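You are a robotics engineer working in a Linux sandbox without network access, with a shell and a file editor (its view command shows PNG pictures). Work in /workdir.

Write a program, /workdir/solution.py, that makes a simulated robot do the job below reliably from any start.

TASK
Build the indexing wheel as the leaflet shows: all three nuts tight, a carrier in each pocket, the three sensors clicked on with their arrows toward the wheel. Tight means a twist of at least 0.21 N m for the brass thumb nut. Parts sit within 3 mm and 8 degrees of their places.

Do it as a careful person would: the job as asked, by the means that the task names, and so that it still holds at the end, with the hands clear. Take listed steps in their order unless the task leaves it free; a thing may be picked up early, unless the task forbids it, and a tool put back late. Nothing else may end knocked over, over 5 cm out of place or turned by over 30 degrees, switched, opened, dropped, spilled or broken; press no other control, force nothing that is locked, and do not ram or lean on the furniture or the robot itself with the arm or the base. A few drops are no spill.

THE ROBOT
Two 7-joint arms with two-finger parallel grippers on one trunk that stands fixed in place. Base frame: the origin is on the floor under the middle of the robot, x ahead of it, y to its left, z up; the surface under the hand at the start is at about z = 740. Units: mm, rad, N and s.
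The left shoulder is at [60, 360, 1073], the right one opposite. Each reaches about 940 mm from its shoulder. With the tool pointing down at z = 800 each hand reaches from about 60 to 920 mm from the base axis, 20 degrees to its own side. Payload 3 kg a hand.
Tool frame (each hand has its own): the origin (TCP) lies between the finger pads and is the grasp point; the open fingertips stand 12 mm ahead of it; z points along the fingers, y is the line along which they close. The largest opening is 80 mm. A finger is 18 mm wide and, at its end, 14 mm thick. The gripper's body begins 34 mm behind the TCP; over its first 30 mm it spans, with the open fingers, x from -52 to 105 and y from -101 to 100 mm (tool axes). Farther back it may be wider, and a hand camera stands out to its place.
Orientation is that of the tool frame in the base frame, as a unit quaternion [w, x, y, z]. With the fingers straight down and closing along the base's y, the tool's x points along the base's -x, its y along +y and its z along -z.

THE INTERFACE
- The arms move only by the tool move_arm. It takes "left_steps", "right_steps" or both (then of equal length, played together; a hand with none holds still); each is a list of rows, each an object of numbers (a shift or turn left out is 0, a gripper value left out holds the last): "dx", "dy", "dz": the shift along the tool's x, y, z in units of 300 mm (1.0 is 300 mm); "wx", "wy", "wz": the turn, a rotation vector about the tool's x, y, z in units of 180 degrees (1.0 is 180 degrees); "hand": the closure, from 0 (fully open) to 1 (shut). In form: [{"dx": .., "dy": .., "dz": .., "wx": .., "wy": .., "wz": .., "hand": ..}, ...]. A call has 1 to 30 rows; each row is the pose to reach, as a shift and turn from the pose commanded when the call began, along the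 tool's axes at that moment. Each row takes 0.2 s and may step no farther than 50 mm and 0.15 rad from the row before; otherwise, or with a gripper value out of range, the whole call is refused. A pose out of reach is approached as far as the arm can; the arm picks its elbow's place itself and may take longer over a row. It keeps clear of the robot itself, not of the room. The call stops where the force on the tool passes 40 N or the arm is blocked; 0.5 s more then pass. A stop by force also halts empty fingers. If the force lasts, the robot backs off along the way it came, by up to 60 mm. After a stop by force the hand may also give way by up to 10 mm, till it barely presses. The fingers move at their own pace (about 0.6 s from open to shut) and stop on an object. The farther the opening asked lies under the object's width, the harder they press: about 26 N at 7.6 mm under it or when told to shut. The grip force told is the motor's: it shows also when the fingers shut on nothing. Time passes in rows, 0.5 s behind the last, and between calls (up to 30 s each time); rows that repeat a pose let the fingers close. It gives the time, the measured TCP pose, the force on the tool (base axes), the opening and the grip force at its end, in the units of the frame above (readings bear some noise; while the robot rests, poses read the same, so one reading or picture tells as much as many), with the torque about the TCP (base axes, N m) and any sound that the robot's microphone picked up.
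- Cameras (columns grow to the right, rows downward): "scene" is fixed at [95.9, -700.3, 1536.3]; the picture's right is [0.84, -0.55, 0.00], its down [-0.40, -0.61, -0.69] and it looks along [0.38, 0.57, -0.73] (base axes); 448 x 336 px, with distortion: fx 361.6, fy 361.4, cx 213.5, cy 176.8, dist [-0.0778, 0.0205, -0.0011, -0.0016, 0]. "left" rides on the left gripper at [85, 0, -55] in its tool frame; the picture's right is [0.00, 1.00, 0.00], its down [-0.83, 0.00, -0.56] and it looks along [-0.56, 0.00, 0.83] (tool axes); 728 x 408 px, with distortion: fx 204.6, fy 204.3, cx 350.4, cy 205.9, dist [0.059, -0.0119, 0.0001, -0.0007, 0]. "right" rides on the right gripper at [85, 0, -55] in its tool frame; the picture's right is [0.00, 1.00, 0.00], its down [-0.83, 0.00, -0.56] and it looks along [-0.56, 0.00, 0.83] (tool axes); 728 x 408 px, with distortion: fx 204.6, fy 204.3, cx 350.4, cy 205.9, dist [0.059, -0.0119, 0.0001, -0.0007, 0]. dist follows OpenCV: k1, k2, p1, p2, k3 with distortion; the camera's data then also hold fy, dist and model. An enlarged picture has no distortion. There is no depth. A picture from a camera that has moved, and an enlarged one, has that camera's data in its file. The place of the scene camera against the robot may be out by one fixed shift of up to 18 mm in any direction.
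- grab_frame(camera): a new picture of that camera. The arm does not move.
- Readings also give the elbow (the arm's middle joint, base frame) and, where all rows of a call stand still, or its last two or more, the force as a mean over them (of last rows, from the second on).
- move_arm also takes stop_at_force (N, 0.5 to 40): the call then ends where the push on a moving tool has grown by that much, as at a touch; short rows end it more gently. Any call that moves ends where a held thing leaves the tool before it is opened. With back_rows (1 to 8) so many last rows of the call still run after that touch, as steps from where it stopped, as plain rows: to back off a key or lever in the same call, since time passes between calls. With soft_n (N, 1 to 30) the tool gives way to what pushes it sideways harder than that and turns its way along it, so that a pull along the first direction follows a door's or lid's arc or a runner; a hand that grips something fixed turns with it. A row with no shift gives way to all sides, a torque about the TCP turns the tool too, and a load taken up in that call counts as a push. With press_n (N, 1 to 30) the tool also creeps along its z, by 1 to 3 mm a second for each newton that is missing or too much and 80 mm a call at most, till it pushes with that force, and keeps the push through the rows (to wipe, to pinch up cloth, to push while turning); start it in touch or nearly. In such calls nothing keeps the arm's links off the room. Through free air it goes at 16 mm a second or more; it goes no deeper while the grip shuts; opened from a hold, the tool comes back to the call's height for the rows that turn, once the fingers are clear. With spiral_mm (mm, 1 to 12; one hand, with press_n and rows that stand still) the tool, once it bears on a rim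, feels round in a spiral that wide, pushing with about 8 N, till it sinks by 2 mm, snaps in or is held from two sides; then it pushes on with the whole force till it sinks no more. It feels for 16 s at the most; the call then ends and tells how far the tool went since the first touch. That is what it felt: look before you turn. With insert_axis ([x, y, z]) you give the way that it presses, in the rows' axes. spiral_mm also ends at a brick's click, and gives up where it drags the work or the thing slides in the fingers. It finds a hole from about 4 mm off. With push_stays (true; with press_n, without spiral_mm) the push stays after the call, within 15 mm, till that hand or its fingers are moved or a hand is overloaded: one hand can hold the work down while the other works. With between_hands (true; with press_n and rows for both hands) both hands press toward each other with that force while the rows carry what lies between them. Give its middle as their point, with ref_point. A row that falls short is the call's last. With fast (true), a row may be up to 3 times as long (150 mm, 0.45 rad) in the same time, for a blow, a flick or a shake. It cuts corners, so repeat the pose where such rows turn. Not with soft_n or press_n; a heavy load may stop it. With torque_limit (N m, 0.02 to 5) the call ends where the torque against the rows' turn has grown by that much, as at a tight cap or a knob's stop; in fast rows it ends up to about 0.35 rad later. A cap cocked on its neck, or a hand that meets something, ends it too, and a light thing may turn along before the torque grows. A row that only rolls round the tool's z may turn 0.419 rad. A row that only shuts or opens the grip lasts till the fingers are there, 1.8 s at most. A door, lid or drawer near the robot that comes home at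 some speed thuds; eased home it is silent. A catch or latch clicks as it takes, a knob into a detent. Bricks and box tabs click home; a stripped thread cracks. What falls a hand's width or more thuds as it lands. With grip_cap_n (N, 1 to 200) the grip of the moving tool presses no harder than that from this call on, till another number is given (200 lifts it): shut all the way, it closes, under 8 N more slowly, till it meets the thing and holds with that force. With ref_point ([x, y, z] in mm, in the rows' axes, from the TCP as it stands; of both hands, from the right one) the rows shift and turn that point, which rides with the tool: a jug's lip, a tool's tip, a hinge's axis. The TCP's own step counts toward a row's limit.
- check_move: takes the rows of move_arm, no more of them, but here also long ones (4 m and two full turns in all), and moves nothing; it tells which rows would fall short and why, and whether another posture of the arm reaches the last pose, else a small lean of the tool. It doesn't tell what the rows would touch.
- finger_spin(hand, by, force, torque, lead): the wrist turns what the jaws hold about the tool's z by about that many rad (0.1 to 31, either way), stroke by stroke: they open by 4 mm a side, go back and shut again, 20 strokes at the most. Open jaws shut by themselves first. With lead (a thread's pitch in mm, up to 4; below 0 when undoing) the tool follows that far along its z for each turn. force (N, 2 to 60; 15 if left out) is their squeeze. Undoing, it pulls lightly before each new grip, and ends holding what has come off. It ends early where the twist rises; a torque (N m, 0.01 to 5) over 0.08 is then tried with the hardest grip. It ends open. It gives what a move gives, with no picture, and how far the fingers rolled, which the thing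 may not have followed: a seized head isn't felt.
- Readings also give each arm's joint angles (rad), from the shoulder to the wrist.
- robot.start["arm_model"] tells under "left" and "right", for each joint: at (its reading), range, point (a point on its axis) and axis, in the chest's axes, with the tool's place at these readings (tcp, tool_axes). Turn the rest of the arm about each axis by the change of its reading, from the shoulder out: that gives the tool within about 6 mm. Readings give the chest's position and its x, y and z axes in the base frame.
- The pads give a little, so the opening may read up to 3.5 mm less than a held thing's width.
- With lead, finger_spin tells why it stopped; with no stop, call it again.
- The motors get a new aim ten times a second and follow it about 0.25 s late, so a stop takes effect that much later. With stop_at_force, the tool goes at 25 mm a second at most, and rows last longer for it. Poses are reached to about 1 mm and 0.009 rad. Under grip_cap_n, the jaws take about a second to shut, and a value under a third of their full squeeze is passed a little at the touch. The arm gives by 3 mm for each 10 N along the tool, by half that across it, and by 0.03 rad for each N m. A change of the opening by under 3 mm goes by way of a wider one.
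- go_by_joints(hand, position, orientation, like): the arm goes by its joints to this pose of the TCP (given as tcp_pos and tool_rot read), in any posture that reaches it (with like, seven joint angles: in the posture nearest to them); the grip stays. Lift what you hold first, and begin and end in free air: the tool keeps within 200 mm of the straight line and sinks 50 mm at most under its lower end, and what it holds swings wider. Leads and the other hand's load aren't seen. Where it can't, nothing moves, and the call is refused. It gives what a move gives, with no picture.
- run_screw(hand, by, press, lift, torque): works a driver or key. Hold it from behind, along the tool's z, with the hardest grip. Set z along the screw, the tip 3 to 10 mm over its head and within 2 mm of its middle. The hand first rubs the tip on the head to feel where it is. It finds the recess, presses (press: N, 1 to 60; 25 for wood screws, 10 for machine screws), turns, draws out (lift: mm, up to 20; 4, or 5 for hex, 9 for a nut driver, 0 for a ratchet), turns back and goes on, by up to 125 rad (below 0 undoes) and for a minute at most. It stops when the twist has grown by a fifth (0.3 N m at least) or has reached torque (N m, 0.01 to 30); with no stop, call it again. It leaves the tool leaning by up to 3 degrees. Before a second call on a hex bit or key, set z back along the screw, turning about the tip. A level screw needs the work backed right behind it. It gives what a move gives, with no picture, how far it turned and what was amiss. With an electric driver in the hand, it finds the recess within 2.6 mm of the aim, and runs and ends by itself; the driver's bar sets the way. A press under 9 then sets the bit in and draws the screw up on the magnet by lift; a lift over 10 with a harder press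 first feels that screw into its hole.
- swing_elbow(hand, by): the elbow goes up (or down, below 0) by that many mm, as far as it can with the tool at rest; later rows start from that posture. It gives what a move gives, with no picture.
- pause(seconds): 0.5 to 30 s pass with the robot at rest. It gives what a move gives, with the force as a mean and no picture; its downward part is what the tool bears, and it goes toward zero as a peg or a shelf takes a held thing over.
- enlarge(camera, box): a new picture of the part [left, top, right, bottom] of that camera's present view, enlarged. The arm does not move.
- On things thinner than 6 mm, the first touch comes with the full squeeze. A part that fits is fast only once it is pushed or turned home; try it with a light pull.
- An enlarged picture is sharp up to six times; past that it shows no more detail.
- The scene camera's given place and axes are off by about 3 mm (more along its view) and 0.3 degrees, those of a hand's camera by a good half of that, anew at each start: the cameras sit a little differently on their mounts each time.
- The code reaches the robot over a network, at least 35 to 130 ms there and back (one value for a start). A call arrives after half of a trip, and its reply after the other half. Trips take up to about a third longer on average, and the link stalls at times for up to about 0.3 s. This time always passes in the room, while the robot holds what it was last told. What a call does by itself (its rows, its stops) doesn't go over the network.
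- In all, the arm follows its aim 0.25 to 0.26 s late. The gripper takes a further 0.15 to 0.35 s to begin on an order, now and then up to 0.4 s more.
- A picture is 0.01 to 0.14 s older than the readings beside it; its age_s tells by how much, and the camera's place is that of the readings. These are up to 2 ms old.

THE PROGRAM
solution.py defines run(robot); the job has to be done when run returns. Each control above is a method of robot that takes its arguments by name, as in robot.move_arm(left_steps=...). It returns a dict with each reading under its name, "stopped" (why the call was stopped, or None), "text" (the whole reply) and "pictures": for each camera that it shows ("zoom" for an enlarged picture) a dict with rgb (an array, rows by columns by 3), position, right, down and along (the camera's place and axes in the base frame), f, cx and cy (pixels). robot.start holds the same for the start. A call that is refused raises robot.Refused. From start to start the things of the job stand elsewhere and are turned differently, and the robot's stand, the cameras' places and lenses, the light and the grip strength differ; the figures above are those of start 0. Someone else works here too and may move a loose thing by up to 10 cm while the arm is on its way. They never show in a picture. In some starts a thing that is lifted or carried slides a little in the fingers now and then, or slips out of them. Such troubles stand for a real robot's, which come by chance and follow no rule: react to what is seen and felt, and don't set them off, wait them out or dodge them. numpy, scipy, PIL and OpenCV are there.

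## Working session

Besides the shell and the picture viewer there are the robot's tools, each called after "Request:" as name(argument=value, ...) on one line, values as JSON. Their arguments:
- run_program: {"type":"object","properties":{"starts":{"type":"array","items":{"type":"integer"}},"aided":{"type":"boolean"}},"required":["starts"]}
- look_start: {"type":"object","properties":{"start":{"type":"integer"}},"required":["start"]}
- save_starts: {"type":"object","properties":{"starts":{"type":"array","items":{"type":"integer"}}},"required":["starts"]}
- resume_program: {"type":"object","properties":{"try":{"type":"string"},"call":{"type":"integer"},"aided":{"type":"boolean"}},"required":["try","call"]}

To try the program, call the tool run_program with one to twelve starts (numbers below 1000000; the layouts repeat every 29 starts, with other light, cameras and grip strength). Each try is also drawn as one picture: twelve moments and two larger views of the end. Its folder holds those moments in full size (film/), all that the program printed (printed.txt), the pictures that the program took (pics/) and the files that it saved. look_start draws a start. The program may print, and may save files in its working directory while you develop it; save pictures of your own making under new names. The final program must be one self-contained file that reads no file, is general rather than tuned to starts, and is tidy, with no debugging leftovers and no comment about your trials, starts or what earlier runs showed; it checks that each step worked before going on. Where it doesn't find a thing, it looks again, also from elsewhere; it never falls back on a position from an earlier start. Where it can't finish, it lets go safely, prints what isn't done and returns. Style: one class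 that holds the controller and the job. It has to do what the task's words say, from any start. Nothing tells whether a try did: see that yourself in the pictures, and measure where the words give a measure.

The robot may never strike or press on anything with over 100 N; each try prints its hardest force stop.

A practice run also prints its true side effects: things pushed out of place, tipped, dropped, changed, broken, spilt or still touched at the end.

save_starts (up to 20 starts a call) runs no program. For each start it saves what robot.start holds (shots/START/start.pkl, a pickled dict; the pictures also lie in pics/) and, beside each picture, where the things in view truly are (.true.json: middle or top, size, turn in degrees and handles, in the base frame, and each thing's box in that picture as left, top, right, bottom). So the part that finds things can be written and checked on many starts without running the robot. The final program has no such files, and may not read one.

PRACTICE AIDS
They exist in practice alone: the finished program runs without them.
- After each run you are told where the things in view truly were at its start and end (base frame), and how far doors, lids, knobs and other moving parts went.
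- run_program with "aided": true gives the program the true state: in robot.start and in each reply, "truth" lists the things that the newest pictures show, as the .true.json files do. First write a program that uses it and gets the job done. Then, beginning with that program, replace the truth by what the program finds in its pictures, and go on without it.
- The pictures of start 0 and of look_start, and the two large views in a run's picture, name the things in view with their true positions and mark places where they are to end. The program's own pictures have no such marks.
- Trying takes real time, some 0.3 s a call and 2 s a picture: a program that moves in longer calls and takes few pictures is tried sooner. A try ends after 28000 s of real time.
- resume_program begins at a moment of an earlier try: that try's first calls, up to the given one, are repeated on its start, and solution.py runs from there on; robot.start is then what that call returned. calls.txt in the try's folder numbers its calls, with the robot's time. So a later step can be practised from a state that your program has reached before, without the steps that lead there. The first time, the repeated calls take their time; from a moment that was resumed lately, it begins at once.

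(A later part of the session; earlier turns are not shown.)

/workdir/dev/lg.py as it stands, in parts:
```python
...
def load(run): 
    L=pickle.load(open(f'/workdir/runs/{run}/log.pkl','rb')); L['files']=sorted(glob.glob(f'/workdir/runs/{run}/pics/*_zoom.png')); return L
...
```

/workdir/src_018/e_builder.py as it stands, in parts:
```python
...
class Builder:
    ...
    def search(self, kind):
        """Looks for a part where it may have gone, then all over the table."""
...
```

```bash
cd /workdir && cat src/c_kinds.py src/d_find.py; cat dev/build.py; cat dev/n.sh dev/calls.py dev/lg.py; ls dev
```

```text
def quartered(figure):
    return [apply(pose(yaw=k * np.pi / 2), level(figure, 0))[:, :2] for k in range(4)]


def round_kind(radius, bore, height, tone, fingertips, corners=73, **particulars):
    rim = arc(radius, corners=corners)
    return dict(dict(
        tone=tone, height=height, fingertips=fingertips, period=0,
        edges=np.vstack([outline(radius / 6, (rim, height)), outline(bore / 4, (arc(bore), height))]),
        face=level(arc((radius + bore) / 2, corners=9), height),
        prisms=[(rim, 0, height)],
        grips=[((0, 0), yaw, 2 * radius) for yaw in range(0, 360, 15)]), **particulars)


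def sensor_kind(half_x, half_y, mark, tone):
    rim = rectangle(half_x, half_y)
    return dict(
        tone=tone, height=32, fingertips=16, period=360,
        edges=np.vstack([outline(half_y / 4, (rim, 31.8)), outline(1.5, (mark, 32.1))]),
        face=strokes(level(rectangle(half_x - 2, half_y - 2), 32), half_y)[:, 0],
        prisms=[(rim, 0, 32)],
        grips=[((0, 0), 90 * k, 2 * (half_y, half_x)[k % 2]) for k in range(4)])


def rail_kind():
    centre = (-RAIL_RADIUS, 0)
    holes = arc(RAIL_RADIUS, centre, -35, 35, 2)
    rim = np.vstack([arc(RAIL_RADIUS + 10.95, centre, -35, 35), arc(10.85, holes[1], 35, 215),
                     arc(RAIL_RADIUS - 11, centre, 35, -35), arc(10.85, holes[0], 145, 325)])
    spots = zip(arc(RAIL_RADIUS, centre, -24, 24, 5), range(-24, 25, 12))
    return dict(
        tone="dark", height=10, fingertips=3, period=360,
        edges=np.vstack([outline(4, (rim, 10))] + [outline(2, (arc(4.68, h), 10)) for h in holes]),
        face=level(arc(RAIL_RADIUS, centre, -27, 27, 9), 10),
        prisms=[(rim, 0, 10)],
        grips=[(spot, angle + yaw, 22) for spot, angle in spots for yaw in (-90, 90)])


def wheel_kind():
    tooth, pocket = arc(58, first=22, last=68), arc(21.35, (48, 0), 282, 78)
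    disc = np.vstack(quartered(np.vstack([pocket, tooth])))
    return dict(
        tone="purple", height=17, fingertips=8, period=90,
        edges=np.vstack([outline(5, (disc, 5)), outline(1.8, (rectangle(7.3, 7.3), 17))]),
        face=level(np.vstack(quartered(np.array([(22, 22), (34, 34)]))), 5),
        prisms=[(disc, 0, 5), (arc(16), 5, 17)],
        grips=[((0, 0), yaw, 32) for yaw in range(0, 360, 15)])


# Per kind of part: its colour, its height, the height at which the fingertips hold it, the turn in
# degrees after which it looks the same (0 if round), the edges and some spots of its top face,
# the prisms that make it up, and its grips (spot, yaw in degrees, width).
KINDS = {
    "spacer": round_kind(8.96, 4.65, 16, "plain", 2.5),
    "rail": rail_kind(),
    "nut": round_kind(15, 4.4, 16, "brass", 4, corners=13, period=30,
                      prisms=[(arc(8), 0, 5), (arc(15, corners=13), 5, 16)],
                      grips=[((0, 0), yaw, 29) for yaw in range(15, 360, 30)]),
    "ring": round_kind(16.9, 10.4, 10, "green", 2),
    "wheel": wheel_kind(),
    "collar": round_kind(13.95, 4.65, 8, "plain", 1.5),
    "carrier": round_kind(15.9, 8.6, 45.9, "plain", 34.5,
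                          prisms=[(arc(19), 0, 20), (arc(16), 20, 46)]),
    "sensor": sensor_kind(10.7, 8.9, arrow(8.25, -5.35, 6.33), "orange"),
    "scanner": sensor_kind(12.7, 19.9, arrow(9, -6, 9), "dark"),
}
SURFACES = {kind: surface(model["prisms"]) for kind, model in KINDS.items()}


def top_grips(kind, leans=(0,), off_centre=0):
    """The (tool's pose in the part's frame, width) of each way to grip a standing part."""
    model = KINDS[kind]
    return [(tool_pose((*spot, model["fingertips"] + FINGERTIP * np.cos(lean) + 9 * np.sin(abs(lean))),
                       np.radians(yaw), lean), width)
            for (spot, yaw, width), lean in itertools.product(model["grips"], leans)
            if np.linalg.norm(spot) < off_centre + 1]


def skew_grips(kind):
    """Grips at a slant to the part's sides, which swing it round as the fingers shut."""
    grips = [(grip @ pose(yaw=skew), (width + 18 * abs(np.sin(skew))) / np.cos(skew))
             for grip, width in top_grips(kind, off_centre=20) for skew in (-0.9, -0.5, 0.5, 0.9)]
    return [(grip, width) for grip, width in grips if width + 12 < FULL_OPENING]


# ----------------------------------------------------------------------------- finding parts

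def tone_mask(view, tone):
    """Which pixels may be of the named colour."""
    if ("tone", tone) not in view:
        log = view["log"]
        red, blue = log[..., 0] - log[..., 1], log[..., 2] - log[..., 1]
        light = log.mean(2) - np.median(log[::4, ::4])
        view["tone", tone] = {
            "purple": (blue > 0.22) & (red < blue - 0.06),
            "green": red < -0.22,
            "brass": (blue < -0.28) & (red > -0.1) & (red < 0.6),
            "orange": (red > 0.45) & (blue < -0.1),
            "dark": (light < -0.15) & (abs(red) < 0.25) & (blue > -0.08),
            "plain": (light > -0.6) & (abs(red) < 0.25) & (blue > -0.15) & (blue < 0.3),
        }[tone].astype(np.float32)
    return view["tone", tone]


def refine(views, kind, guess, slack):
    """The pose near the guess, on the same level, that fits best, and the share of edges met."""
    edges = KINDS[kind]["edges"]
    scale = max(view["f"] / np.linalg.norm(guess[:3, 3] - view["camera"][:3, 3]) for view in views)
    reaches = np.geomspace(np.clip(slack * scale, 3, 20), 1.5 + scale / 6, 6)
    spin = 0.1 if KINDS[kind]["period"] else 1e-6

    def shifted(x):
        return nudged(guess, (x[0], x[1], 0), (0, 0, x[2]))

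    x, share = align(lambda x: [(view, apply(shifted(x), edges)) for view in views],
                     (slack, slack, spin), reaches)
    return shifted(x), share


def candidates(view, kind, places):
    """Poses, among the places, at which this view may show a standing part of the kind."""
    model = KINDS[kind]
    tops = places + (0, 0, model["height"])
    pixels = project(view, tops)
    inside = np.all((pixels > 0) & (pixels < view["log"].shape[1::-1]), axis=1)
    if not inside.any():
        return []
    scale = view["f"] / np.median(np.linalg.norm(tops[inside] - view["camera"][:3, 3], axis=1))
    window = (int(36 * scale) | 1,) * 2
    blur = round(max(1.0, 0.6 * scale), 1)
    inside &= sample(cv2.blur(abs(edge_field(view, blur)), window), pixels) > 0.15
    inside &= sample(cv2.blur(tone_mask(view, model["tone"]), window), pixels) > 0.12
    places = places[inside]
    if not len(places):
        return []
    sparse = model["edges"][::1 + len(model["edges"]) // 64]
    best, best_yaw = np.zeros(len(places)), np.zeros(len(places))
    for yaw in np.radians(np.arange(0, model["period"] or 1, 15 if model["period"] == 30 else 5)):
        turn = pose(yaw=yaw)
        face = project(view, places[:, None] + apply(turn, model["face"]))
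        likely = np.flatnonzero(sample(tone_mask(view, model["tone"]), face).mean(1) > 0.7)
        if len(likely):
            score = sweep(view, apply(turn, sparse), places[likely], blur)
            better = likely[score > best[likely]]
            best[likely] = np.maximum(best[likely], score)
            best_yaw[better] = yaw
    poses = []
    while best.max() > 0.4 and len(poses) < 3 + sum(step[0] == kind for step in STEPS):
        index = best.argmax()
        poses.append(pose(places[index], best_yaw[index]))
        best[np.linalg.norm(places - places[index], axis=1) < 16] = 0
    return poses


def find_parts(views, kinds, places, hidden):
    """The standing parts that the views show, as (kind, pose) pairs, the surest first.

    `hidden(view, points)` tells which points the fixed things hide from a view.
    """
    rated = []
    for view, kind in itertools.product(views, kinds):
        model = KINDS[kind]
        free = places[~hidden(view, places + (0, 0, model["height"]))]
        for guess in candidates(view, kind, free):
            if any(other == kind and share > 0.8 and distance(guess, found) < 8
                   for share, other, found in rated):
                continue
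            face = apply(guess, model["face"])
            showing = [v for v in views if (in_sight(v, face) & ~hidden(v, face)).mean() > 0.85]
            if not showing:
                continue
            found, share = refine(showing, kind, guess, 3)
            edges = apply(found, model["edges"])
            agreement = np.mean([sweep(v, edges, np.zeros((1, 3)), 1.0) for v in showing])
            tone = np.mean([sample(tone_mask(v, model["tone"]), project(v, face)) for v in showing])
            if tone > 0.3 and min(share, agreement) > 0.5 and share + agreement > 1.26:
                rated.append(((share + agreement) / 2, kind, found))
    parts = []
    for share, kind, found in sorted(rated, key=lambda entry: -entry[0]):
        if all(distance(found, other) > 17 for _, other in parts):
            parts.append((kind, found))
    return parts


def match_plate(view, guess, span, spin):
    """The plate's pose within `span` mm and `spin` rad of the guess, and the share of edges met."""
    rim = apply(guess, outline(16, (rectangle(*PLATE_HALF), 0))) - guess[:3, 3]
    shifts = np.arange(-span, span + 1, 3 if span > 10 else 1)
    places = guess[:3, 3] + lattice(shifts, shifts, [0])
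    yaws = np.linspace(-spin, spin, 15)
    scores = np.array([sweep(view, apply(pose(yaw=yaw), rim), places, 1.2) for yaw in yaws])
    turn, place = np.unravel_index(scores.argmax(), scores.shape)
    rough = nudged(placed(guess, *places[place, :2]), (0, 0, 0), (0, 0, yaws[turn]))

    def shifted(x):
        return nudged(rough, (x[0], x[1], 0), (0, 0, x[2]))

    x, share = align(lambda x: [(view, apply(shifted(x), PLATE_EDGES))], (2, 2, 0.02), (4, 3, 2, 1.5))
    return shifted(x), share


def match_hold(view, kind, guess):
    """The held part's pose in the tool's frame, allowing for a slide, and the share of edges met."""
    edges = KINDS[kind]["edges"]
    scale = view["f"] / 100
    reaches = np.geomspace(2 * scale, 1.5 + scale / 6, 6)
    spins = (0, -0.1, 0.1) if KINDS[kind]["period"] > 30 else (0,)
    spread = (1, 0.3, 1, 0.01, 0.03, 0.02 if KINDS[kind]["period"] else 1e-6)
    best, to_beat = (guess, 0), 0
    for slide, tilt, spin in itertools.product((0, 2.5, 5, -2.5), (0, -0.12, 0.12), spins):
        start = nudged(np.eye(4), (0, 0, slide), (0, tilt, spin)) @ guess
        x, share = align(lambda x: [(view, apply(view["tool"] @ nudged(start, x[:3], x[3:]), edges))],
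                         spread, reaches)
        if share > to_beat:
            best, to_beat = (nudged(start, x[:3], x[3:]), share), share + 0.05
        if to_beat > 0.87:
            break
    return best
"""build.py [final] [stop=N] [resume=RUN:STEP] [exp=file]"""
import sys,glob,pickle,base64,re
opt=dict((a.split('=')+[1])[:2] for a in sys.argv[1:])
src=''.join(open(f).read() for f in sorted(glob.glob('/workdir/src/*.py')))
if 'final' in opt:
    src=''.join(l for l in src.splitlines(True) if not l.rstrip().endswith('#dev'))
    src=re.sub(r'#final ?','',src)
else:
    res=None
    if 'resume' in opt:
        r,k=opt['resume'].split(':'); c,st=pickle.load(open(f'/workdir/runs/{r}/log.pkl','rb'))['snaps'][int(k)]
        res=base64.b64encode(pickle.dumps(st)).decode(); print('resume at call',c)
    src+=f"\nSTOP_AT={opt.get('stop')}\nRESUME={res!r}\n"+open('/workdir/dev/tail.py').read()
    if 'exp' in opt: src+=open(opt['exp']).read()
open(opt.get('out','/workdir/solution.py'),'w').write(src)
compile(src,'s','exec'); print(len(src.splitlines()),'lines')
#!/bin/bash
# n.sh run pattern
grep -E "$2" runs/$1/notes.txt | sed -E 's/stopped in row ([0-9]+) \((left|right) hand\):/@\1/g; s/the force on the tool changed by as much as was asked; the commanded pose now lies on the row.s line, as far along as the tool got/TOUCH/g; s/; the commanded pose is now the measured one//g; s/ t[0-9]+ / /; s/\[.stopped.*$//; s/ +/ /g' | cut -c1-${3:-190}
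import sys,pickle,numpy as np
np.set_printoptions(precision=2,suppress=True,linewidth=200)
L=pickle.load(open(f'runs/{sys.argv[1]}/log.pkl','rb')); h=sys.argv[2]
last=None
for i in range(int(sys.argv[3]),min(int(sys.argv[4]),len(L['calls']))+1):
    c,a,r,t=L['calls'][i-1]
    if c=='enlarge' or h+'_tcp_pos' not in r: continue
    if len(sys.argv)>5 and last is not None and np.linalg.norm(np.subtract(r[h+'_tcp_pos'],last))<float(sys.argv[5]): continue
    last=r[h+'_tcp_pos']
    print(i,c[:4],a.get(h+'_steps',''),r[h+'_tcp_pos'],np.array(r[h+'_joint angles']),np.round(r[h+'_elbow']),r[h+'_width'],(r['stopped'] or '')[:40])
import sys,pickle,glob,os; sys.path.insert(0,'/workdir')
exec(''.join(open(f).read() for f in sorted(glob.glob('/workdir/src/*.py'))))
np.set_printoptions(precision=2,suppress=True,linewidth=200)
def load(run): 
    L=pickle.load(open(f'/workdir/runs/{run}/log.pkl','rb')); L['files']=sorted(glob.glob(f'/workdir/runs/{run}/pics/*_zoom.png')); return L
def view(L,i):
    v=dict(L['views'][i]); rgb=cv2.imread(L['files'][i])[:,:,::-1] if 'jpg' not in v else cv2.imdecode(v['jpg'],1)
    v['rgb']=rgb; v['log']=cv2.GaussianBlur(np.log(rgb+np.float32(25)),(0,0),.7); return v
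def draw(v,edges=None,label=''):
    im=v['rgb'][:,:,::-1].copy()
    if edges is not None:
        for p,s in zip(project(v,edges[:,0]),in_sight(v,edges[:,0])): cv2.circle(im,tuple(np.rint(p*8).astype(int).tolist()),10,(0,255,0) if s else (0,0,255),-1,cv2.LINE_AA,3)
    cv2.putText(im,label,(3,24),0,.9,(0,255,255),2); return im
def tile(ims,cols,sc,out='/workdir/v/a.png'):
    ims=[cv2.resize(i,(int(728*sc),int(409*sc)),interpolation=cv2.INTER_AREA) for i in ims]
    ims+=[ims[0]*0]*(-len(ims)%cols)
    cv2.imwrite(out,np.vstack([np.hstack(ims[i:i+cols]) for i in range(0,len(ims),cols)]))
if __name__=='__main__':
    ims=[]
    for a in sys.argv[3:]:
        if 'start' in a: L=load(a); r=a
        else: ims.append(draw(view(L,int(a)),label=r[9:]+':'+a))
    tile(ims,int(sys.argv[1]),float(sys.argv[2]))
base0.py
build.py
c1.py
cal.py
cal009.pkl
cal2.py
cal3.py
calls.py
ef.py
feat.py
feat2.py
h1.py
h2.py
lg.py
mont.py
n.sh
ortho.py
p1.py
p2.py
r1.py
s1.py
s2.py
s3.py
s4.py
show.py
stats.py
survey_body.py
tail.py
tile.py
tri.py
x1.py
x2.py
x3.py
```

```bash
cd /workdir && cat dev/tail.py; for r in runs/018_*; do echo $r; grep TROUBLE $r/notes.txt | sed -E 's/\[.*//' | sed -E 's/^c[0-9]+ t[0-9]+ v[0-9]+ //' | sort | uniq -c; done; dev/n.sh 018_start6 'TROUBLE|RELAY|pick|grip' | head -40
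```

```text
import pickle, time, traceback, base64, copy, re
np.set_printoptions(precision=2, suppress=True, linewidth=200)
LOG = dict(calls=[], views=[], notes=[], snaps={}, keep=[])
STATE_KEYS = None
def remarks(reply):
    return " | ".join(l for l in reply["text"].split("\n") if l and not re.match(r"(t:|left_|right_|chest |stopped:|(left|right) joints allow)", l))
def _record(self, control, arguments, reply):
    LOG["calls"].append((control, {k: (len(v) if k.endswith("steps") else v) for k, v in arguments.items()},
                         {k: v for k, v in reply.items() if k not in ("pictures", "text")}, remarks(reply)))
    r = remarks(reply)
    if control == "move_arm" and ("reach" in r or "thud" in r or "leant" in r or (reply["stopped"] and "stop_at_force" not in arguments and "press_n" not in arguments and "torque_limit" not in arguments) or "crack" in r):
        self.note("REMARK", reply["stopped"], r[:300])
def _record_view(self, hand, view):
    LOG["views"].append(dict({k: v for k, v in view.items() if k != "log"}, hand=hand, call=len(LOG["calls"])))
def _note(self, *a, keep=None):
    s = " ".join(f"{x:.2f}" if isinstance(x, float) else str(x) for x in a)
    LOG["notes"].append(f"c{len(LOG['calls'])} v{len(LOG['views'])-1} t{self.reading['t']:.0f} #{len(self.fitted)} {s}")
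    if keep is not None: LOG["keep"].append((a[0], len(LOG["views"]) - 1, keep))
def _snapshot(self):
    LOG["snaps"][len(self.fitted)] = (len(LOG["calls"]), copy.deepcopy({k: v for k, v in vars(self).items() if k not in ("robot",)}))
    if STOP_AT is not None and len(self.fitted) >= STOP_AT: raise KeyboardInterrupt
Builder.record, Builder.record_view, Builder.note, Builder.snapshot = _record, _record_view, _note, _snapshot
def run(robot):
    t = time.time()
    if RESUME:
        b = Builder.__new__(Builder); vars(b).update(pickle.loads(base64.b64decode(RESUME))); b.robot = robot
        b.reading.update(robot.start)
    else:
        b = Builder(robot)
    try:
        EXPERIMENT(b) if "EXPERIMENT" in globals() else b.build()
    except KeyboardInterrupt:
        pass
    except BaseException:
        b.note("CRASH", traceback.format_exc()); print(traceback.format_exc()[-300:])
    for v in LOG["snaps"].values(): v[1]["reading"].pop("pictures", None)
    pickle.dump(LOG, open("log.pkl", "wb"))
    open("notes.txt", "w").write("\n".join(LOG["notes"]) + "\n")
    print("fitted", len(b.fitted), "sim", round(b.reading["t"]), "real", round(time.time() - t), [n.split()[3] + n.split()[4] for n in LOG["notes"] if n.split()[4].isupper()][:20])
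runs/018_start10
      1 c119 v33 t180 #1 TROUBLE something keeps the fingers from the spacer 
      1 c127 v35 t196 #1 TROUBLE something keeps the fingers from the spacer 
      1 c137 v37 t218 #1 TROUBLE something keeps the fingers from the spacer 
      1 c145 v39 t234 #1 TROUBLE something keeps the fingers from the spacer 
      1 c153 v41 t250 #1 TROUBLE something keeps the fingers from the spacer 
      1 c260 v67 t398 #5 TROUBLE something keeps the fingers from the rail 
      1 c265 v68 t407 #5 TROUBLE the arm fell short of its goal 
      1 c273 v70 t421 #5 TROUBLE something keeps the fingers from the rail 
      1 c284 v72 t444 #5 TROUBLE something keeps the fingers from the rail 
      1 c292 v74 t461 #5 TROUBLE the rail is no longer where it was 
      1 c301 v76 t482 #5 TROUBLE something keeps the fingers from the rail 
      1 c312 v78 t507 #5 TROUBLE something keeps the fingers from the rail 
      1 c317 v79 t517 #5 TROUBLE the arm fell short of its goal 
      1 c325 v81 t531 #5 TROUBLE something keeps the fingers from the rail 
      1 c338 v83 t557 #5 TROUBLE the fingers missed the rail 
      1 c79 v23 t126 #0 TROUBLE something keeps the fingers from the spacer 
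runs/018_start11
      1 c1054 v189 t1652 #16 TROUBLE something keeps the fingers from the carrier 
      1 c1062 v191 t1665 #16 TROUBLE something keeps the fingers from the carrier 
      1 c1064 v191 t1669 #16 TROUBLE the arm fell short of its goal 
      1 c1149 v211 t1796 #19 TROUBLE something keeps the fingers from the scanner 
      1 c129 v33 t210 #1 TROUBLE the arm fell short of its goal 
      1 c150 v35 t255 #1 TROUBLE something keeps the fingers from the spacer 
      1 c172 v40 t291 #1 TROUBLE the spacer sits askew in the fingers 
      1 c219 v48 t369 #2 TROUBLE something keeps the fingers from the spacer 
      1 c233 v50 t397 #2 TROUBLE something keeps the fingers from the spacer 
      1 c295 v66 t482 #3 TROUBLE the arm fell short of its goal 
      1 c296 v66 t485 #3 TROUBLE the arm fell short of its goal 
      1 c297 v66 t487 #3 TROUBLE the arm fell short of its goal 
      1 c308 v68 t511 #3 TROUBLE something keeps the fingers from the spacer 
      1 c348 v78 t570 #4 TROUBLE the rail is no longer where it was 
      1 c400 v91 t644 #5 TROUBLE the arm fell short of its goal 
      1 c459 v103 t733 #6 TROUBLE something keeps the fingers from the nut 
      1 c468 v105 t754 #6 TROUBLE something keeps the fingers from the nut 
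      1 c689 v125 t1099 #9 TROUBLE something keeps the fingers from the wheel 
      1 c703 v127 t1123 #9 TROUBLE something keeps the fingers from the wheel 
      1 c720 v130 t1152 #9 TROUBLE the arm fell short of its goal 
      1 c760 v138 t1220 #10 TROUBLE something keeps the fingers from the wheel 
      1 c775 v140 t1248 #10 TROUBLE something keeps the fingers from the wheel 
      1 c82 v23 t137 #0 TROUBLE something keeps the fingers from the spacer 
      1 c975 v170 t1525 #14 TROUBLE something keeps the fingers from the carrier 
      1 c983 v172 t1541 #14 TROUBLE something keeps the fingers from the carrier 
      1 c995 v175 t1562 #14 TROUBLE the arm fell short of its goal 
      1 c996 v175 t1564 #14 TROUBLE the arm fell short of its goal 
      1 c997 v175 t1566 #14 TROUBLE the arm fell short of its goal 
runs/018_start12
      1 c105 v29 t160 #1 TROUBLE something keeps the fingers from the spacer 
      1 c210 v55 t304 #5 TROUBLE something keeps the fingers from the rail 
      1 c658 v107 t928 #13 TROUBLE something keeps the fingers from the carrier 
runs/018_start13
      1 c539 v97 t744 #11 TROUBLE something keeps the fingers from the collar 
      1 c726 v120 t1006 #14 TROUBLE something keeps the fingers from the carrier 
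      1 c756 v128 t1050 #15 TROUBLE something keeps the fingers from the carrier 
      1 c79 v23 t123 #0 TROUBLE something keeps the fingers from the spacer 
      1 c800 v139 t1112 #16 TROUBLE something keeps the fingers from the carrier 
      1 c84 v24 t132 #0 TROUBLE the arm fell short of its goal 
runs/018_start2
      1 c163 v43 t244 #3 TROUBLE something keeps the fingers from the spacer 
      1 c882 v157 t1270 #19 TROUBLE something keeps the fingers from the scanner 
runs/018_start20
      1 c725 v132 t994 #16 TROUBLE something keeps the fingers from the carrier 
runs/018_start26
      1 c469 v83 t708 #10 TROUBLE something keeps the fingers from the wheel 
      1 c771 v131 t1140 #16 TROUBLE something keeps the fingers from the carrier 
      1 c866 v154 t1285 #19 TROUBLE something keeps the fingers from the scanner 
runs/018_start3
      1 c330 v65 t462 #7 TROUBLE something keeps the fingers from the nut 
      1 c468 v79 t663 #9 TROUBLE something keeps the fingers from the wheel 
      1 c483 v81 t686 #9 TROUBLE something keeps the fingers from the wheel 
      1 c684 v107 t960 #13 TROUBLE something keeps the fingers from the carrier 
runs/018_start6
      1 c206 v53 t286 #5 TROUBLE something keeps the fingers from the rail 
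      1 c214 v55 t302 #5 TROUBLE something keeps the fingers from the rail 
      1 c222 v57 t317 #5 TROUBLE something keeps the fingers from the rail 
      1 c232 v59 t336 #5 TROUBLE something keeps the fingers from the rail 
      1 c240 v61 t353 #5 TROUBLE something keeps the fingers from the rail 
      1 c248 v63 t370 #5 TROUBLE something keeps the fingers from the rail 
      1 c258 v65 t393 #5 TROUBLE something keeps the fingers from the rail 
      1 c268 v67 t411 #5 TROUBLE the fingers missed the rail 
      1 c766 v133 t1114 #15 TROUBLE the carrier slipped out of the fingers 
runs/018_start7
runs/018_start8
      1 c106 v29 t161 #1 TROUBLE something keeps the fingers from the spacer 
      1 c170 v46 t255 #3 TROUBLE the spacer sits askew in the fingers 
      1 c200 v48 t306 #3 TROUBLE something keeps the fingers from the spacer 
      1 c214 v50 t329 #3 TROUBLE something keeps the fingers from the spacer 
      1 c557 v96 t800 #10 TROUBLE something keeps the fingers from the wheel 
      1 c722 v116 t1030 #13 TROUBLE something keeps the fingers from the carrier 
      1 c767 v127 t1094 #14 TROUBLE something keeps the fingers from the carrier 
      1 c797 v135 t1137 #15 TROUBLE something keeps the fingers from the carrier 
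      1 c850 v149 t1211 #17 TROUBLE something keeps the fingers from the sensor 
      1 c889 v157 t1277 #18 TROUBLE something keeps the fingers from the sensor 
runs/018_start9
      1 c135 v35 t199 #2 TROUBLE something keeps the fingers from the spacer 
      1 c194 v49 t280 #4 TROUBLE something keeps the fingers from the rail 
      1 c288 v66 t430 #6 TROUBLE something keeps the fingers from the nut 
      1 c805 v142 t1159 #17 TROUBLE the sensor slipped out of the fingers 
      1 c813 v144 t1171 #17 TROUBLE something keeps the fingers from the sensor 
      1 c848 v152 t1222 #18 TROUBLE something keeps the fingers from the sensor 
      1 c857 v154 t1239 #18 TROUBLE something keeps the fingers from the sensor 
c82 v23 #0 pick spacer left [303.76 180.85] [-0.08 0.02] 0.97
c84 v23 #0 grip 17.20 17.92 [ 0.52 -0.17 0.4 ]
c106 v29 #1 pick spacer right [ 599.93 -197.35] [-0.06 0.07] 0.98
c108 v29 #1 grip 17.20 17.92 [ 1.04 0.08 -1.8 ]
c128 v35 #2 pick spacer right [ 410.6 -117.41] [-0.52 -0.07] 0.97
c130 v35 #2 grip 16.30 17.92 [-1.07 0.67 -1.1 ]
c150 v41 #3 pick spacer right [295.52 299.3 ] [-0.1 0.28] 0.84
c152 v41 #3 grip 17.10 17.92 [ 0.68 -0.48 -0.7 ]
c181 v47 #4 pick rail left [465.55 429.83] [-0.11 -0.14] 0.98
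c183 v47 #4 grip 22.20 22 [ 0.46 0.01 -0.5 ]
c200 v52 #5 RELAY rail right 7.73 [ 570. -225.] 0.00
c205 v53 #5 pick rail right [ 579.6 -141.44] [-0.43 0.04] 1.00
c206 v53 #5 TROUBLE something keeps the fingers from the rail [ 595.8 -135.7 762.1]
c210 v54 #5 RELAY rail right 8.02 [ 570. -225.] 0.00
c213 v55 #5 pick rail right [ 578.62 -141.15] [ 0.88 -0.03] 1.00
c214 v55 #5 TROUBLE something keeps the fingers from the rail [ 579.4 -142.2 762.3]
c218 v56 #5 RELAY rail right 9.76 [ 570. -225.] 0.00
c221 v57 #5 pick rail right [ 579.23 -141.45] [0.06 0.38] 1.00
c222 v57 #5 TROUBLE something keeps the fingers from the rail [ 562.2 -142.9 762.2]
c226 v58 #5 RELAY rail left 11.37 [ 570. -225.] 0.00
c231 v59 #5 pick rail left [ 579.31 -140.83] [-0.1 -0.19] 0.99
c232 v59 #5 TROUBLE something keeps the fingers from the rail [ 595.4 -135.8 762.2]
c236 v60 #5 RELAY rail left 11.69 [ 570. -225.] 0.00
c239 v61 #5 pick rail left [ 579.26 -141.11] [ 0.17 -0.11] 1.00
c240 v61 #5 TROUBLE something keeps the fingers from the rail [ 579.9 -141.2 762.2]
c244 v62 #5 RELAY rail left 13.48 [ 570. -225.] 0.00
c247 v63 #5 pick rail left [ 579.37 -141.71] [ 0.45 -0.16] 0.97
c248 v63 #5 TROUBLE something keeps the fingers from the rail [ 562.9 -143.5 762.4]
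c252 v64 #5 RELAY rail right 17.36 [ 570. -225.] 0.00
c257 v65 #5 pick rail right [ 579.84 -142.29] [-0.06 0.48] 0.99
c258 v65 #5 TROUBLE something keeps the fingers from the rail [ 563. -144.2 762.2]
c262 v66 #5 RELAY rail right 17.57 [ 570. -225.] 0.00
c265 v67 #5 pick rail right [ 580.86 -141.57] [ 0.04 -0.2 ] 0.98
c267 v67 #5 grip 22.20 34.90 [-0.3 0.48 0. ]
c268 v67 #5 TROUBLE the fingers missed the rail [ 580.5 -141.3 755.1]
c278 v69 #5 pick rail left [ 584.46 -143.31] [-0.8 0.61] 0.96
c280 v69 #5 grip 22.50 22 [-0.16 -0.61 0.1 ]
c303 v75 #6 pick nut left [399.45 341.26] [0.27 0.01] 0.98
c305 v75 #6 grip 28.50 29 [ 0.38 -0.47 0.4 ]
c396 v81 #7 pick nut right [316.72 227.15] [-0.58 0.57] 0.97
```

```bash
cd /workdir && cat > dev/t1.py <<'E'
import sys,pickle,glob,re,numpy as np
np.set_printoptions(precision=1,suppress=True,linewidth=220)
pat=sys.argv[2]
for d in sorted(glob.glob(f'runs/{sys.argv[1]}*')):
    L=pickle.load(open(d+'/log.pkl','rb'))
    for n in L['notes']:
        if re.search(pat,n):
            i=int(n.split()[0][1:]); c,a,r,t=L['calls'][i-1]; p=L['calls'][i-2][2]; 
            k=i-2
            while 'left_tcp_pos' not in L['calls'][k][2]: k-=1
            p=L['calls'][k][2]
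            h='left' if 'left_steps' in a or a.get('hand')=='left' else 'right'
            print(d[14:],i,n.split()[-4][:6] if '[' in n else '',h[0],a.get(h+'_steps'),'z0',p[h+'_tcp_pos'][2],'z',r[h+'_tcp_pos'][2],'f0',np.array(p[h+'_contact_force']),'f',np.array(r[h+'_contact_force']),r[h+'_width'],(r['stopped'] or '-')[11:int(sys.argv[3]) if len(sys.argv)>3 else 60],t[:80])
E
python3 dev/t1.py 018 'something keeps' 18
```

```text
10 79 spacer l 14 z0 809.2 z 754.9 f0 [-0.6 -0.2  0.1] f [0.7 0.2 0.1] 30.6  
10 119 [ r 14 z0 809.9 z 753.3 f0 [-0.2  0.9  0.7] f [ 0.7 -0.6  0. ] 29.7  
10 127 spacer r 14 z0 810.0 z 754.2 f0 [ 0.   0.8 -0.3] f [-0.2  0.8 -1.7] 29.8  
10 137 [285.7 l 15 z0 811.2 z 753.0 f0 [-0.2 -0.7  0. ] f [0.4 0.2 0. ] 30.0  
10 145 spacer l 15 z0 812.8 z 752.6 f0 [ 0.8 -0.2  0. ] f [-0.5 -0.1  0.8] 30.0 row 15  stops so far: 1, the hardest at 40 N | stopped in row 15 (left hand): the force 
10 153 [ l 15 z0 811.3 z 752.2 f0 [-0.9  0.1 -0.8] f [-0.1 -0.7  0.6] 29.8  stops so far: 1, the hardest at 40 N
10 260 [ r 14 z0 810.4 z 762.2 f0 [ 0.9 -0.8  0.9] f [-0.4  0.2  1. ] 70.0 row 14  stops so far: 1, the hardest at 40 N | stopped in row 14 (right hand): the force
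10 273 rail r 15 z0 811.5 z 762.1 f0 [ 0.6  0.2 -0.1] f [ 0.  -0.2 -0.1] 70.1 row 15  stops so far: 1, the hardest at 40 N | stopped in row 15 (right hand): the force
10 284 rail l 14 z0 808.3 z 762.2 f0 [ 0.8 -0.3  0.1] f [-0.1  0.2  0.2] 70.0 row 14  stops so far: 1, the hardest at 40 N | stopped in row 14 (left hand): the force 
10 301 [ l 14 z0 807.5 z 762.2 f0 [0.4 0.2 0. ] f [0.7 0.1 1.3] 70.0 row 14  stops so far: 1, the hardest at 40 N | stopped in row 14 (left hand): the force 
10 312 653.7 r 14 z0 809.5 z 762.0 f0 [ 0.4 -1.   0.6] f [-0.5  0.1  0.4] 69.7 row 14  stops so far: 1, the hardest at 40 N | stopped in row 14 (right hand): the force
10 325 [ r 15 z0 811.6 z 762.1 f0 [0.3 1.3 0. ] f [-0.6  0.1  0.3] 69.5 row 15  stops so far: 1, the hardest at 40 N | stopped in row 15 (right hand): the force
11 82 spacer l 14 z0 810.1 z 752.6 f0 [-0.4  0.3  0.3] f [ 0.6 -0.7  0.2] 30.0 row 14  stops so far: 1, the hardest at 40 N | stopped in row 14 (left hand): the force 
11 150 spacer l 15 z0 812.1 z 752.5 f0 [-0.4 -0.3  0.4] f [ 0.6  0.8 -0.7] 29.7 row 15  stops so far: 1, the hardest at 40 N | stopped in row 15 (left hand): the force 
11 219 spacer l 14 z0 808.7 z 753.6 f0 [ 0.7 -0.7  0.6] f [0.3 0.5 0.6] 29.9  stops so far: 1, the hardest at 40 N
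11 233 spacer r 14 z0 807.3 z 752.9 f0 [0.9 0.8 0. ] f [ 0.8  0.6 -0.5] 29.4  stops so far: 1, the hardest at 40 N
11 308 [ r 14 z0 807.8 z 755.8 f0 [ 0.1 -0.1  0.3] f [-0.3  0.1  0.1] 29.8  stops so far: 1, the hardest at 40 N
11 459 nut l 14 z0 810.4 z 757.6 f0 [ 0.3  0.6 -0.5] f [0.5 0.4 0.4] 41.3  stops so far: 1, the hardest at 40 N
11 468 [307. l 15 z0 813.8 z 753.0 f0 [-0.1 -0.3 -0.6] f [ 0.  -0.8 -0.3] 41.0  stops so far: 1, the hardest at 40 N
11 689 [520.6 l 13 z0 811.7 z 759.0 f0 [-0.5  0.4  1. ] f [-0.7  0.6  0.7] 44.4  stops so far: 1, the hardest at 40 N
11 703 wheel l 14 z0 813.7 z 761.4 f0 [-0.7 -1.  -0.3] f [ 0.2 -0.3  0.4] 44.2  stops so far: 1, the hardest at 40 N
11 760 wheel l 14 z0 815.4 z 760.6 f0 [-0.1  0.2 -0.4] f [-0.7 -0.6 -0.6] 43.9  stops so far: 1, the hardest at 40 N
11 775 wheel l 14 z0 814.7 z 758.7 f0 [0.3 0.4 0.4] f [ 0.5  0.3 -0.6] 43.9  stops so far: 1, the hardest at 40 N
11 975 [ r 15 z0 843.4 z 786.1 f0 [ 0.3 -0.4  0.2] f [-0.5  1.2  0.2] 43.9  stops so far: 1, the hardest at 40 N
11 983 [ r 14 z0 841.4 z 784.7 f0 [0.3 0.7 0.5] f [0.5 0.  0. ] 43.6  stops so far: 1, the hardest at 40 N
11 1054 [ r 15 z0 843.4 z 786.2 f0 [ 0.3  0.4 -0.4] f [-0.2  1.   0.3] 43.5  stops so far: 1, the hardest at 40 N
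11 1062 [ r 14 z0 840.4 z 786.4 f0 [-0.9  0.2 -0.3] f [-0.3 -0.2  0.1] 44.2  stops so far: 1, the hardest at 40 N
11 1149 [ r 14 z0 824.4 z 765.4 f0 [-0.3  0.3 -0.5] f [-0.2  0.2  0.5] 52.2  stops so far: 1, the hardest at 40 N
12 105 spacer l 15 z0 810.9 z 752.5 f0 [ 0.1  0.1 -1. ] f [ 0.  -0.7  0.2] 30.3 row 15  stops so far: 1, the hardest at 40 N | stopped in row 15 (left hand): the force 
12 210 rail l 15 z0 810.8 z 752.3 f0 [0.  0.3 0.6] f [-0.1  0.6  0.1] 34.2  stops so far: 1, the hardest at 40 N
12 658 [ r 15 z0 843.2 z 784.8 f0 [0.8 0.1 0.6] f [ 0.3 -0.2 -0.5] 44.3  stops so far: 1, the hardest at 40 N
13 79 spacer l 14 z0 807.4 z 756.6 f0 [-0.4  0.1 -0.4] f [ 0.5 -0.9  0.3] 29.4  
13 539 collar l 14 z0 805.9 z 754.9 f0 [ 0.3 -0.2  0.3] f [0.3 0.3 0.4] 40.0  
13 726 [ r 14 z0 840.9 z 788.3 f0 [ 0.4 -0.3  0.5] f [-0.2  0.2  0.2] 43.7  
13 756 [ r 14 z0 839.0 z 788.4 f0 [-0.1  0.3 -0.8] f [ 0.1 -0.5 -0.5] 43.9  
13 800 362.5 r 15 z0 841.9 z 784.0 f0 [ 0.  -0.1  0.3] f [-0.5  0.2  0.3] 43.6  
2 163 [ r 14 z0 809.5 z 754.2 f0 [-0.2  0.1  0.3] f [-0.4 -1.  -0.1] 30.1  
2 882 245.2 l 14 z0 822.2 z 769.0 f0 [-0.2 -0.7  0.3] f [-0.1 -0.2 -0.2] 37.8  
20 725 [ r 15 z0 841.8 z 783.2 f0 [ 0.6 -0.3 -0.3] f [-0.2  0.2  0.9] 43.5  
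26 469 wheel l 15 z0 816.3 z 757.4 f0 [0.2 0.1 0.6] f [ 0.1 -0.7  2.4] 44.2  
26 771 [ r 14 z0 841.9 z 785.1 f0 [-0.2 -0.4  0.1] f [-0.6  0.  -0.2] 43.5  
26 866 [ r 14 z0 823.2 z 766.6 f0 [0.3 0.  0.6] f [-0.3 -0.5  0.1] 51.4  
3 330 nut l 14 z0 808.5 z 756.5 f0 [ 0.7 -0.6  0.9] f [ 0.5  0.  -0.3] 41.0  
3 468 wheel l 14 z0 815.1 z 758.1 f0 [-0.1 -0.2 -0.1] f [ 0.2 -0.6 -1. ] 43.6  
3 483 wheel l 14 z0 814.7 z 761.4 f0 [-0.9 -0.2  0.7] f [-0.2  0.2  0.3] 43.9  
3 684 [ r 14 z0 839.8 z 787.4 f0 [ 0.4 -0.7 -0.3] f [-0.8  0.2 -1.1] 44.4  
6 206 [ r 14 z0 809.6 z 762.1 f0 [-0.2 -0.2 -0.5] f [0.2 0.2 0.9] 70.6 row 14  stopped in row 14 (right hand): the force on the tool changed by as much as was 
6 214 [ r 14 z0 810.0 z 762.3 f0 [0.3 0.7 0.2] f [-0.4  0.   0.1] 69.9 row 14  stopped in row 14 (right hand): the force on the tool changed by as much as was 
6 222 [ r 14 z0 809.1 z 762.2 f0 [ 0.7 -0.5  0. ] f [ 0.3 -0.1  0. ] 70.0 row 14  stopped in row 14 (right hand): the force on the tool changed by as much as was 
6 232 [ l 14 z0 808.9 z 762.2 f0 [0.6 0.1 0.2] f [ 0.3 -0.1 -0.2] 70.0 row 14  stopped in row 14 (left hand): the force on the tool changed by as much as was a
6 240 [ l 14 z0 810.5 z 762.2 f0 [0.  0.3 0.4] f [-0.1  0.2  0.6] 70.0 row 14  stopped in row 14 (left hand): the force on the tool changed by as much as was a
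6 248 [ l 14 z0 810.4 z 762.4 f0 [ 0.9 -0.4 -0.6] f [ 0.  -1.3  0.5] 70.0 row 14  stopped in row 14 (left hand): the force on the tool changed by as much as was a
6 258 [ r 15 z0 811.0 z 762.2 f0 [1.1 0.8 0. ] f [-0.4  0.   0.3] 69.9 row 15  stopped in row 15 (right hand): the force on the tool changed by as much as was 
8 106 spacer l 14 z0 810.1 z 753.2 f0 [0.2 0.7 0.5] f [0.  0.5 0.1] 30.4  
8 200 spacer l 14 z0 808.9 z 752.6 f0 [-0.3  0.1 -0.2] f [-0.1  0.5  0.3] 30.4  
8 214 spacer l 14 z0 807.2 z 755.9 f0 [0.5 0.1 0.2] f [0.6 0.  0.1] 30.5  
8 557 wheel l 15 z0 816.0 z 757.4 f0 [ 0.3 -0.8  0.4] f [ 0.2 -0.7  0.2] 44.3  
8 722 [ r 15 z0 842.2 z 784.9 f0 [ 0.3  0.  -0.3] f [-0.5  0.1  1. ] 44.3  
8 767 [ r 15 z0 843.6 z 783.6 f0 [-0.2 -0.2 -1.1] f [-0.5 -0.3 -0.2] 43.6  
8 797 [ r 14 z0 837.5 z 788.6 f0 [-0.8  0.4  0.9] f [ 0.   0.2 -0.5] 43.4  
8 850 [ r 15 z0 824.6 z 765.5 f0 [-0.9  0.4 -0.5] f [0.  0.3 0. ] 29.5  
8 889 [ r 15 z0 824.3 z 766.2 f0 [ 0.  -0.6  0.3] f [ 0.8 -0.5 -0.4] 30.2  
9 135 spacer l 15 z0 812.9 z 752.4 f0 [-0.7 -0.9  0. ] f [0.  0.  0.4] 30.1 row 15  stopped in row 15 (left hand): the force on the tool changed by as much as was a
9 194 [ l 14 z0 807.6 z 756.7 f0 [ 0.6 -0.1  0.1] f [ 1.2 -0.2 -0.1] 34.0  
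9 288 [ r 14 z0 811.0 z 755.2 f0 [ 0.2 -0.1  0.6] f [-0.1 -0.4  0.1] 41.2  
9 813 [ r 14 z0 822.8 z 767.8 f0 [ 0.5  0.  -0.3] f [-0.3 -0.2 -0.4] 29.3  
9 848 [ r 14 z0 822.1 z 769.2 f0 [ 0.4 -0.5  1.1] f [0.4 0.1 0. ] 29.2  
9 857 [ r 15 z0 824.1 z 767.1 f0 [-0.1 -0.2 -0.6] f [-0.5 -0.1 -0.2] 30.0  
```

```bash
cd /workdir && ls runs/018_start11; sed -n 70,84p runs/018_start11/calls.txt | cut -c1-300; python3 - <<'E'
import pickle,numpy as np
L=pickle.load(open('runs/018_start11/log.pkl','rb'))
for i,(c,a,r,t) in enumerate(L['calls'][:90]):
    if c=='enlarge': continue
    h='left' if 'left_steps' in a or a.get('hand')=='left' else 'right'
    if c=='pause': continue
    print(i+1,c,a if c=='move_arm' else '',r[h+'_tcp_pos'],r[h+'_tool_rot'],r['stopped'],t[:200])
E
```

```text
calls.txt
film
film.png
log.pkl
notes.txt
pics
printed.txt
solution.py
70 89.5 s move_arm
71 90.6 s pause
72 90.7 s enlarge
73 92.2 s move_arm
74 93.3 s pause
75 93.5 s enlarge
76 126.7 s move_arm
77 128.7 s move_arm
78 130.7 s move_arm
79 131.7 s move_arm
80 132.9 s pause
81 133.0 s enlarge
82 136.7 s move_arm
83 138.7 s move_arm
84 141.3 s move_arm
1 move_arm {'left_steps': 2} [497.0, 143.7, 1060.0] [0.0, 0.0, 1.0, 0.0] None 
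2 go_by_joints  [660.2, 349.8, 1220.0] [0.002, -0.001, 1.0, 0.0] None 
3 move_arm {'right_steps': 6} [428.8, -0.2, 1061.5] [-0.076, 0.001, 0.997, -0.002] None 
6 move_arm {'right_steps': 5} [530.7, 88.2, 934.9] [-0.248, -0.002, 0.969, -0.002] None 
9 move_arm {'right_steps': 5} [514.7, -49.2, 946.5] [0.001, 0.002, 1.0, 0.004] None 
12 move_arm {'right_steps': 13} [497.4, 33.7, 954.0] [-0.004, -0.706, 0.708, -0.002] None 
15 move_arm {'right_steps': 11} [485.2, 24.6, 950.3] [-0.003, 0.993, -0.118, 0.001] None 
18 move_arm {'right_steps': 4} [462.6, 28.8, 935.9] [0.03, 0.961, -0.119, 0.248] None 
21 move_arm {'right_steps': 11} [497.4, 53.2, 934.5] [-0.159, -0.687, 0.692, -0.157] None 
24 move_arm {'right_steps': 4} [497.9, 53.3, 1057.2] [-0.159, -0.688, 0.691, -0.156] None 
25 move_arm {'right_steps': 13} [359.4, 19.7, 1032.9] [-0.147, 0.001, 0.989, -0.001] None 
28 move_arm {'right_steps': 6} [410.1, -227.1, 1028.1] [-0.15, -0.001, 0.989, 0.001] None 
31 move_arm {'right_steps': 4} [563.1, -250.6, 1031.6] [-0.152, -0.001, 0.988, 0.0] None 
34 move_arm {'right_steps': 4} [717.2, -271.3, 1027.8] [-0.149, 0.0, 0.989, -0.003] None 
37 move_arm {'right_steps': 2} [756.9, -296.6, 1032.5] [-0.146, -0.001, 0.989, 0.002] None 
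40 move_arm {'right_steps': 2} [758.8, -296.5, 1060.8] [-0.143, -0.001, 0.99, 0.001] None 
41 go_by_joints  [659.8, -350.5, 1219.7] [0.001, -0.002, 1.0, 0.001] None 
42 move_arm {'left_steps': 12} [532.8, -49.8, 936.1] [-0.248, 0.001, 0.969, 0.0] None 
45 move_arm {'left_steps': 5} [514.2, 86.5, 948.7] [-0.001, 0.001, 1.0, 0.001] None 
48 move_arm {'left_steps': 13} [503.8, 9.3, 953.8] [0.001, 0.706, 0.708, 0.0] None 
51 move_arm {'left_steps': 11} [482.2, 16.2, 950.1] [0.0, 0.993, 0.12, 0.0] None 
54 move_arm {'left_steps': 5} [468.0, 11.0, 936.2] [-0.027, 0.962, 0.118, 0.246] None 
57 move_arm {'left_steps': 11} [498.2, -14.0, 934.5] [-0.16, 0.689, 0.689, 0.16] None 
60 move_arm {'left_steps': 4} [499.0, -16.4, 1060.6] [-0.159, 0.69, 0.687, 0.161] None 
61 move_arm {'left_steps': 13} [675.6, 31.0, 1028.8] [-0.152, -0.003, 0.988, 0.001] None 
64 move_arm {'left_steps': 7} [757.6, 307.0, 1030.7] [-0.147, 0.001, 0.989, -0.004] None 
67 move_arm {'left_steps': 3} [662.4, 291.6, 1028.7] [-0.152, 0.0, 0.988, 0.003] None 
70 move_arm {'left_steps': 4} [507.8, 259.8, 1030.6] [-0.147, 0.0, 0.989, -0.002] None 
73 move_arm {'left_steps': 4} [389.4, 193.6, 1028.3] [-0.151, -0.001, 0.989, 0.0] None 
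76 move_arm {'left_steps': 9} [501.5, 18.1, 885.4] [0.0, -0.5, 0.866, 0.0] None 
77 move_arm {'left_steps': 7} [379.0, 304.4, 890.3] [0.0, -0.5, 0.866, -0.003] None 
78 move_arm {'left_steps': 3} [384.0, 368.9, 885.7] [0.0, -0.499, 0.866, 0.005] None 
79 move_arm {'left_steps': 2} [383.2, 371.8, 810.2] [-0.001, -0.499, 0.866, -0.002] None 
82 move_arm {'left_steps': 14, 'stop_at_force': 6} [381.7, 369.2, 752.6] [0.0, -0.499, 0.866, -0.001] stopped in row 14 (left hand): the force on the tool passed its limit at 40 N (the readings are from after the stop); the commanded pose is now the measured one stops so far: 1, the hardest at 40 N | stopped in row 14 (left hand): the force on the tool passed its limit at 40 N (the readings are from after the stop); the commanded pose is now the measured one
83 move_arm {'left_steps': 7} [383.0, 367.7, 892.4] [0.0, -0.499, 0.866, -0.001] None stops so far: 1, the hardest at 40 N
84 move_arm {'left_steps': 9} [499.8, 22.1, 1027.3] [-0.149, 0.0, 0.989, 0.0] None stops so far: 1, the hardest at 40 N
85 move_arm {'left_steps': 7} [429.9, 301.6, 1030.3] [-0.149, 0.0, 0.989, -0.002] None stops so far: 1, the hardest at 40 N
86 move_arm {'left_steps': 2} [427.6, 326.2, 1030.2] [-0.149, 0.0, 0.989, 0.0] None stops so far: 1, the hardest at 40 N
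87 move_arm {'left_steps': 1} [427.7, 326.0, 1030.2] [-0.149, 0.0, 0.989, 0.0] None stops so far: 1, the hardest at 40 N
90 move_arm {'left_steps': 2} [427.2, 324.7, 1061.1] [-0.15, -0.001, 0.989, 0.002] None stops so far: 1, the hardest at 40 N
```

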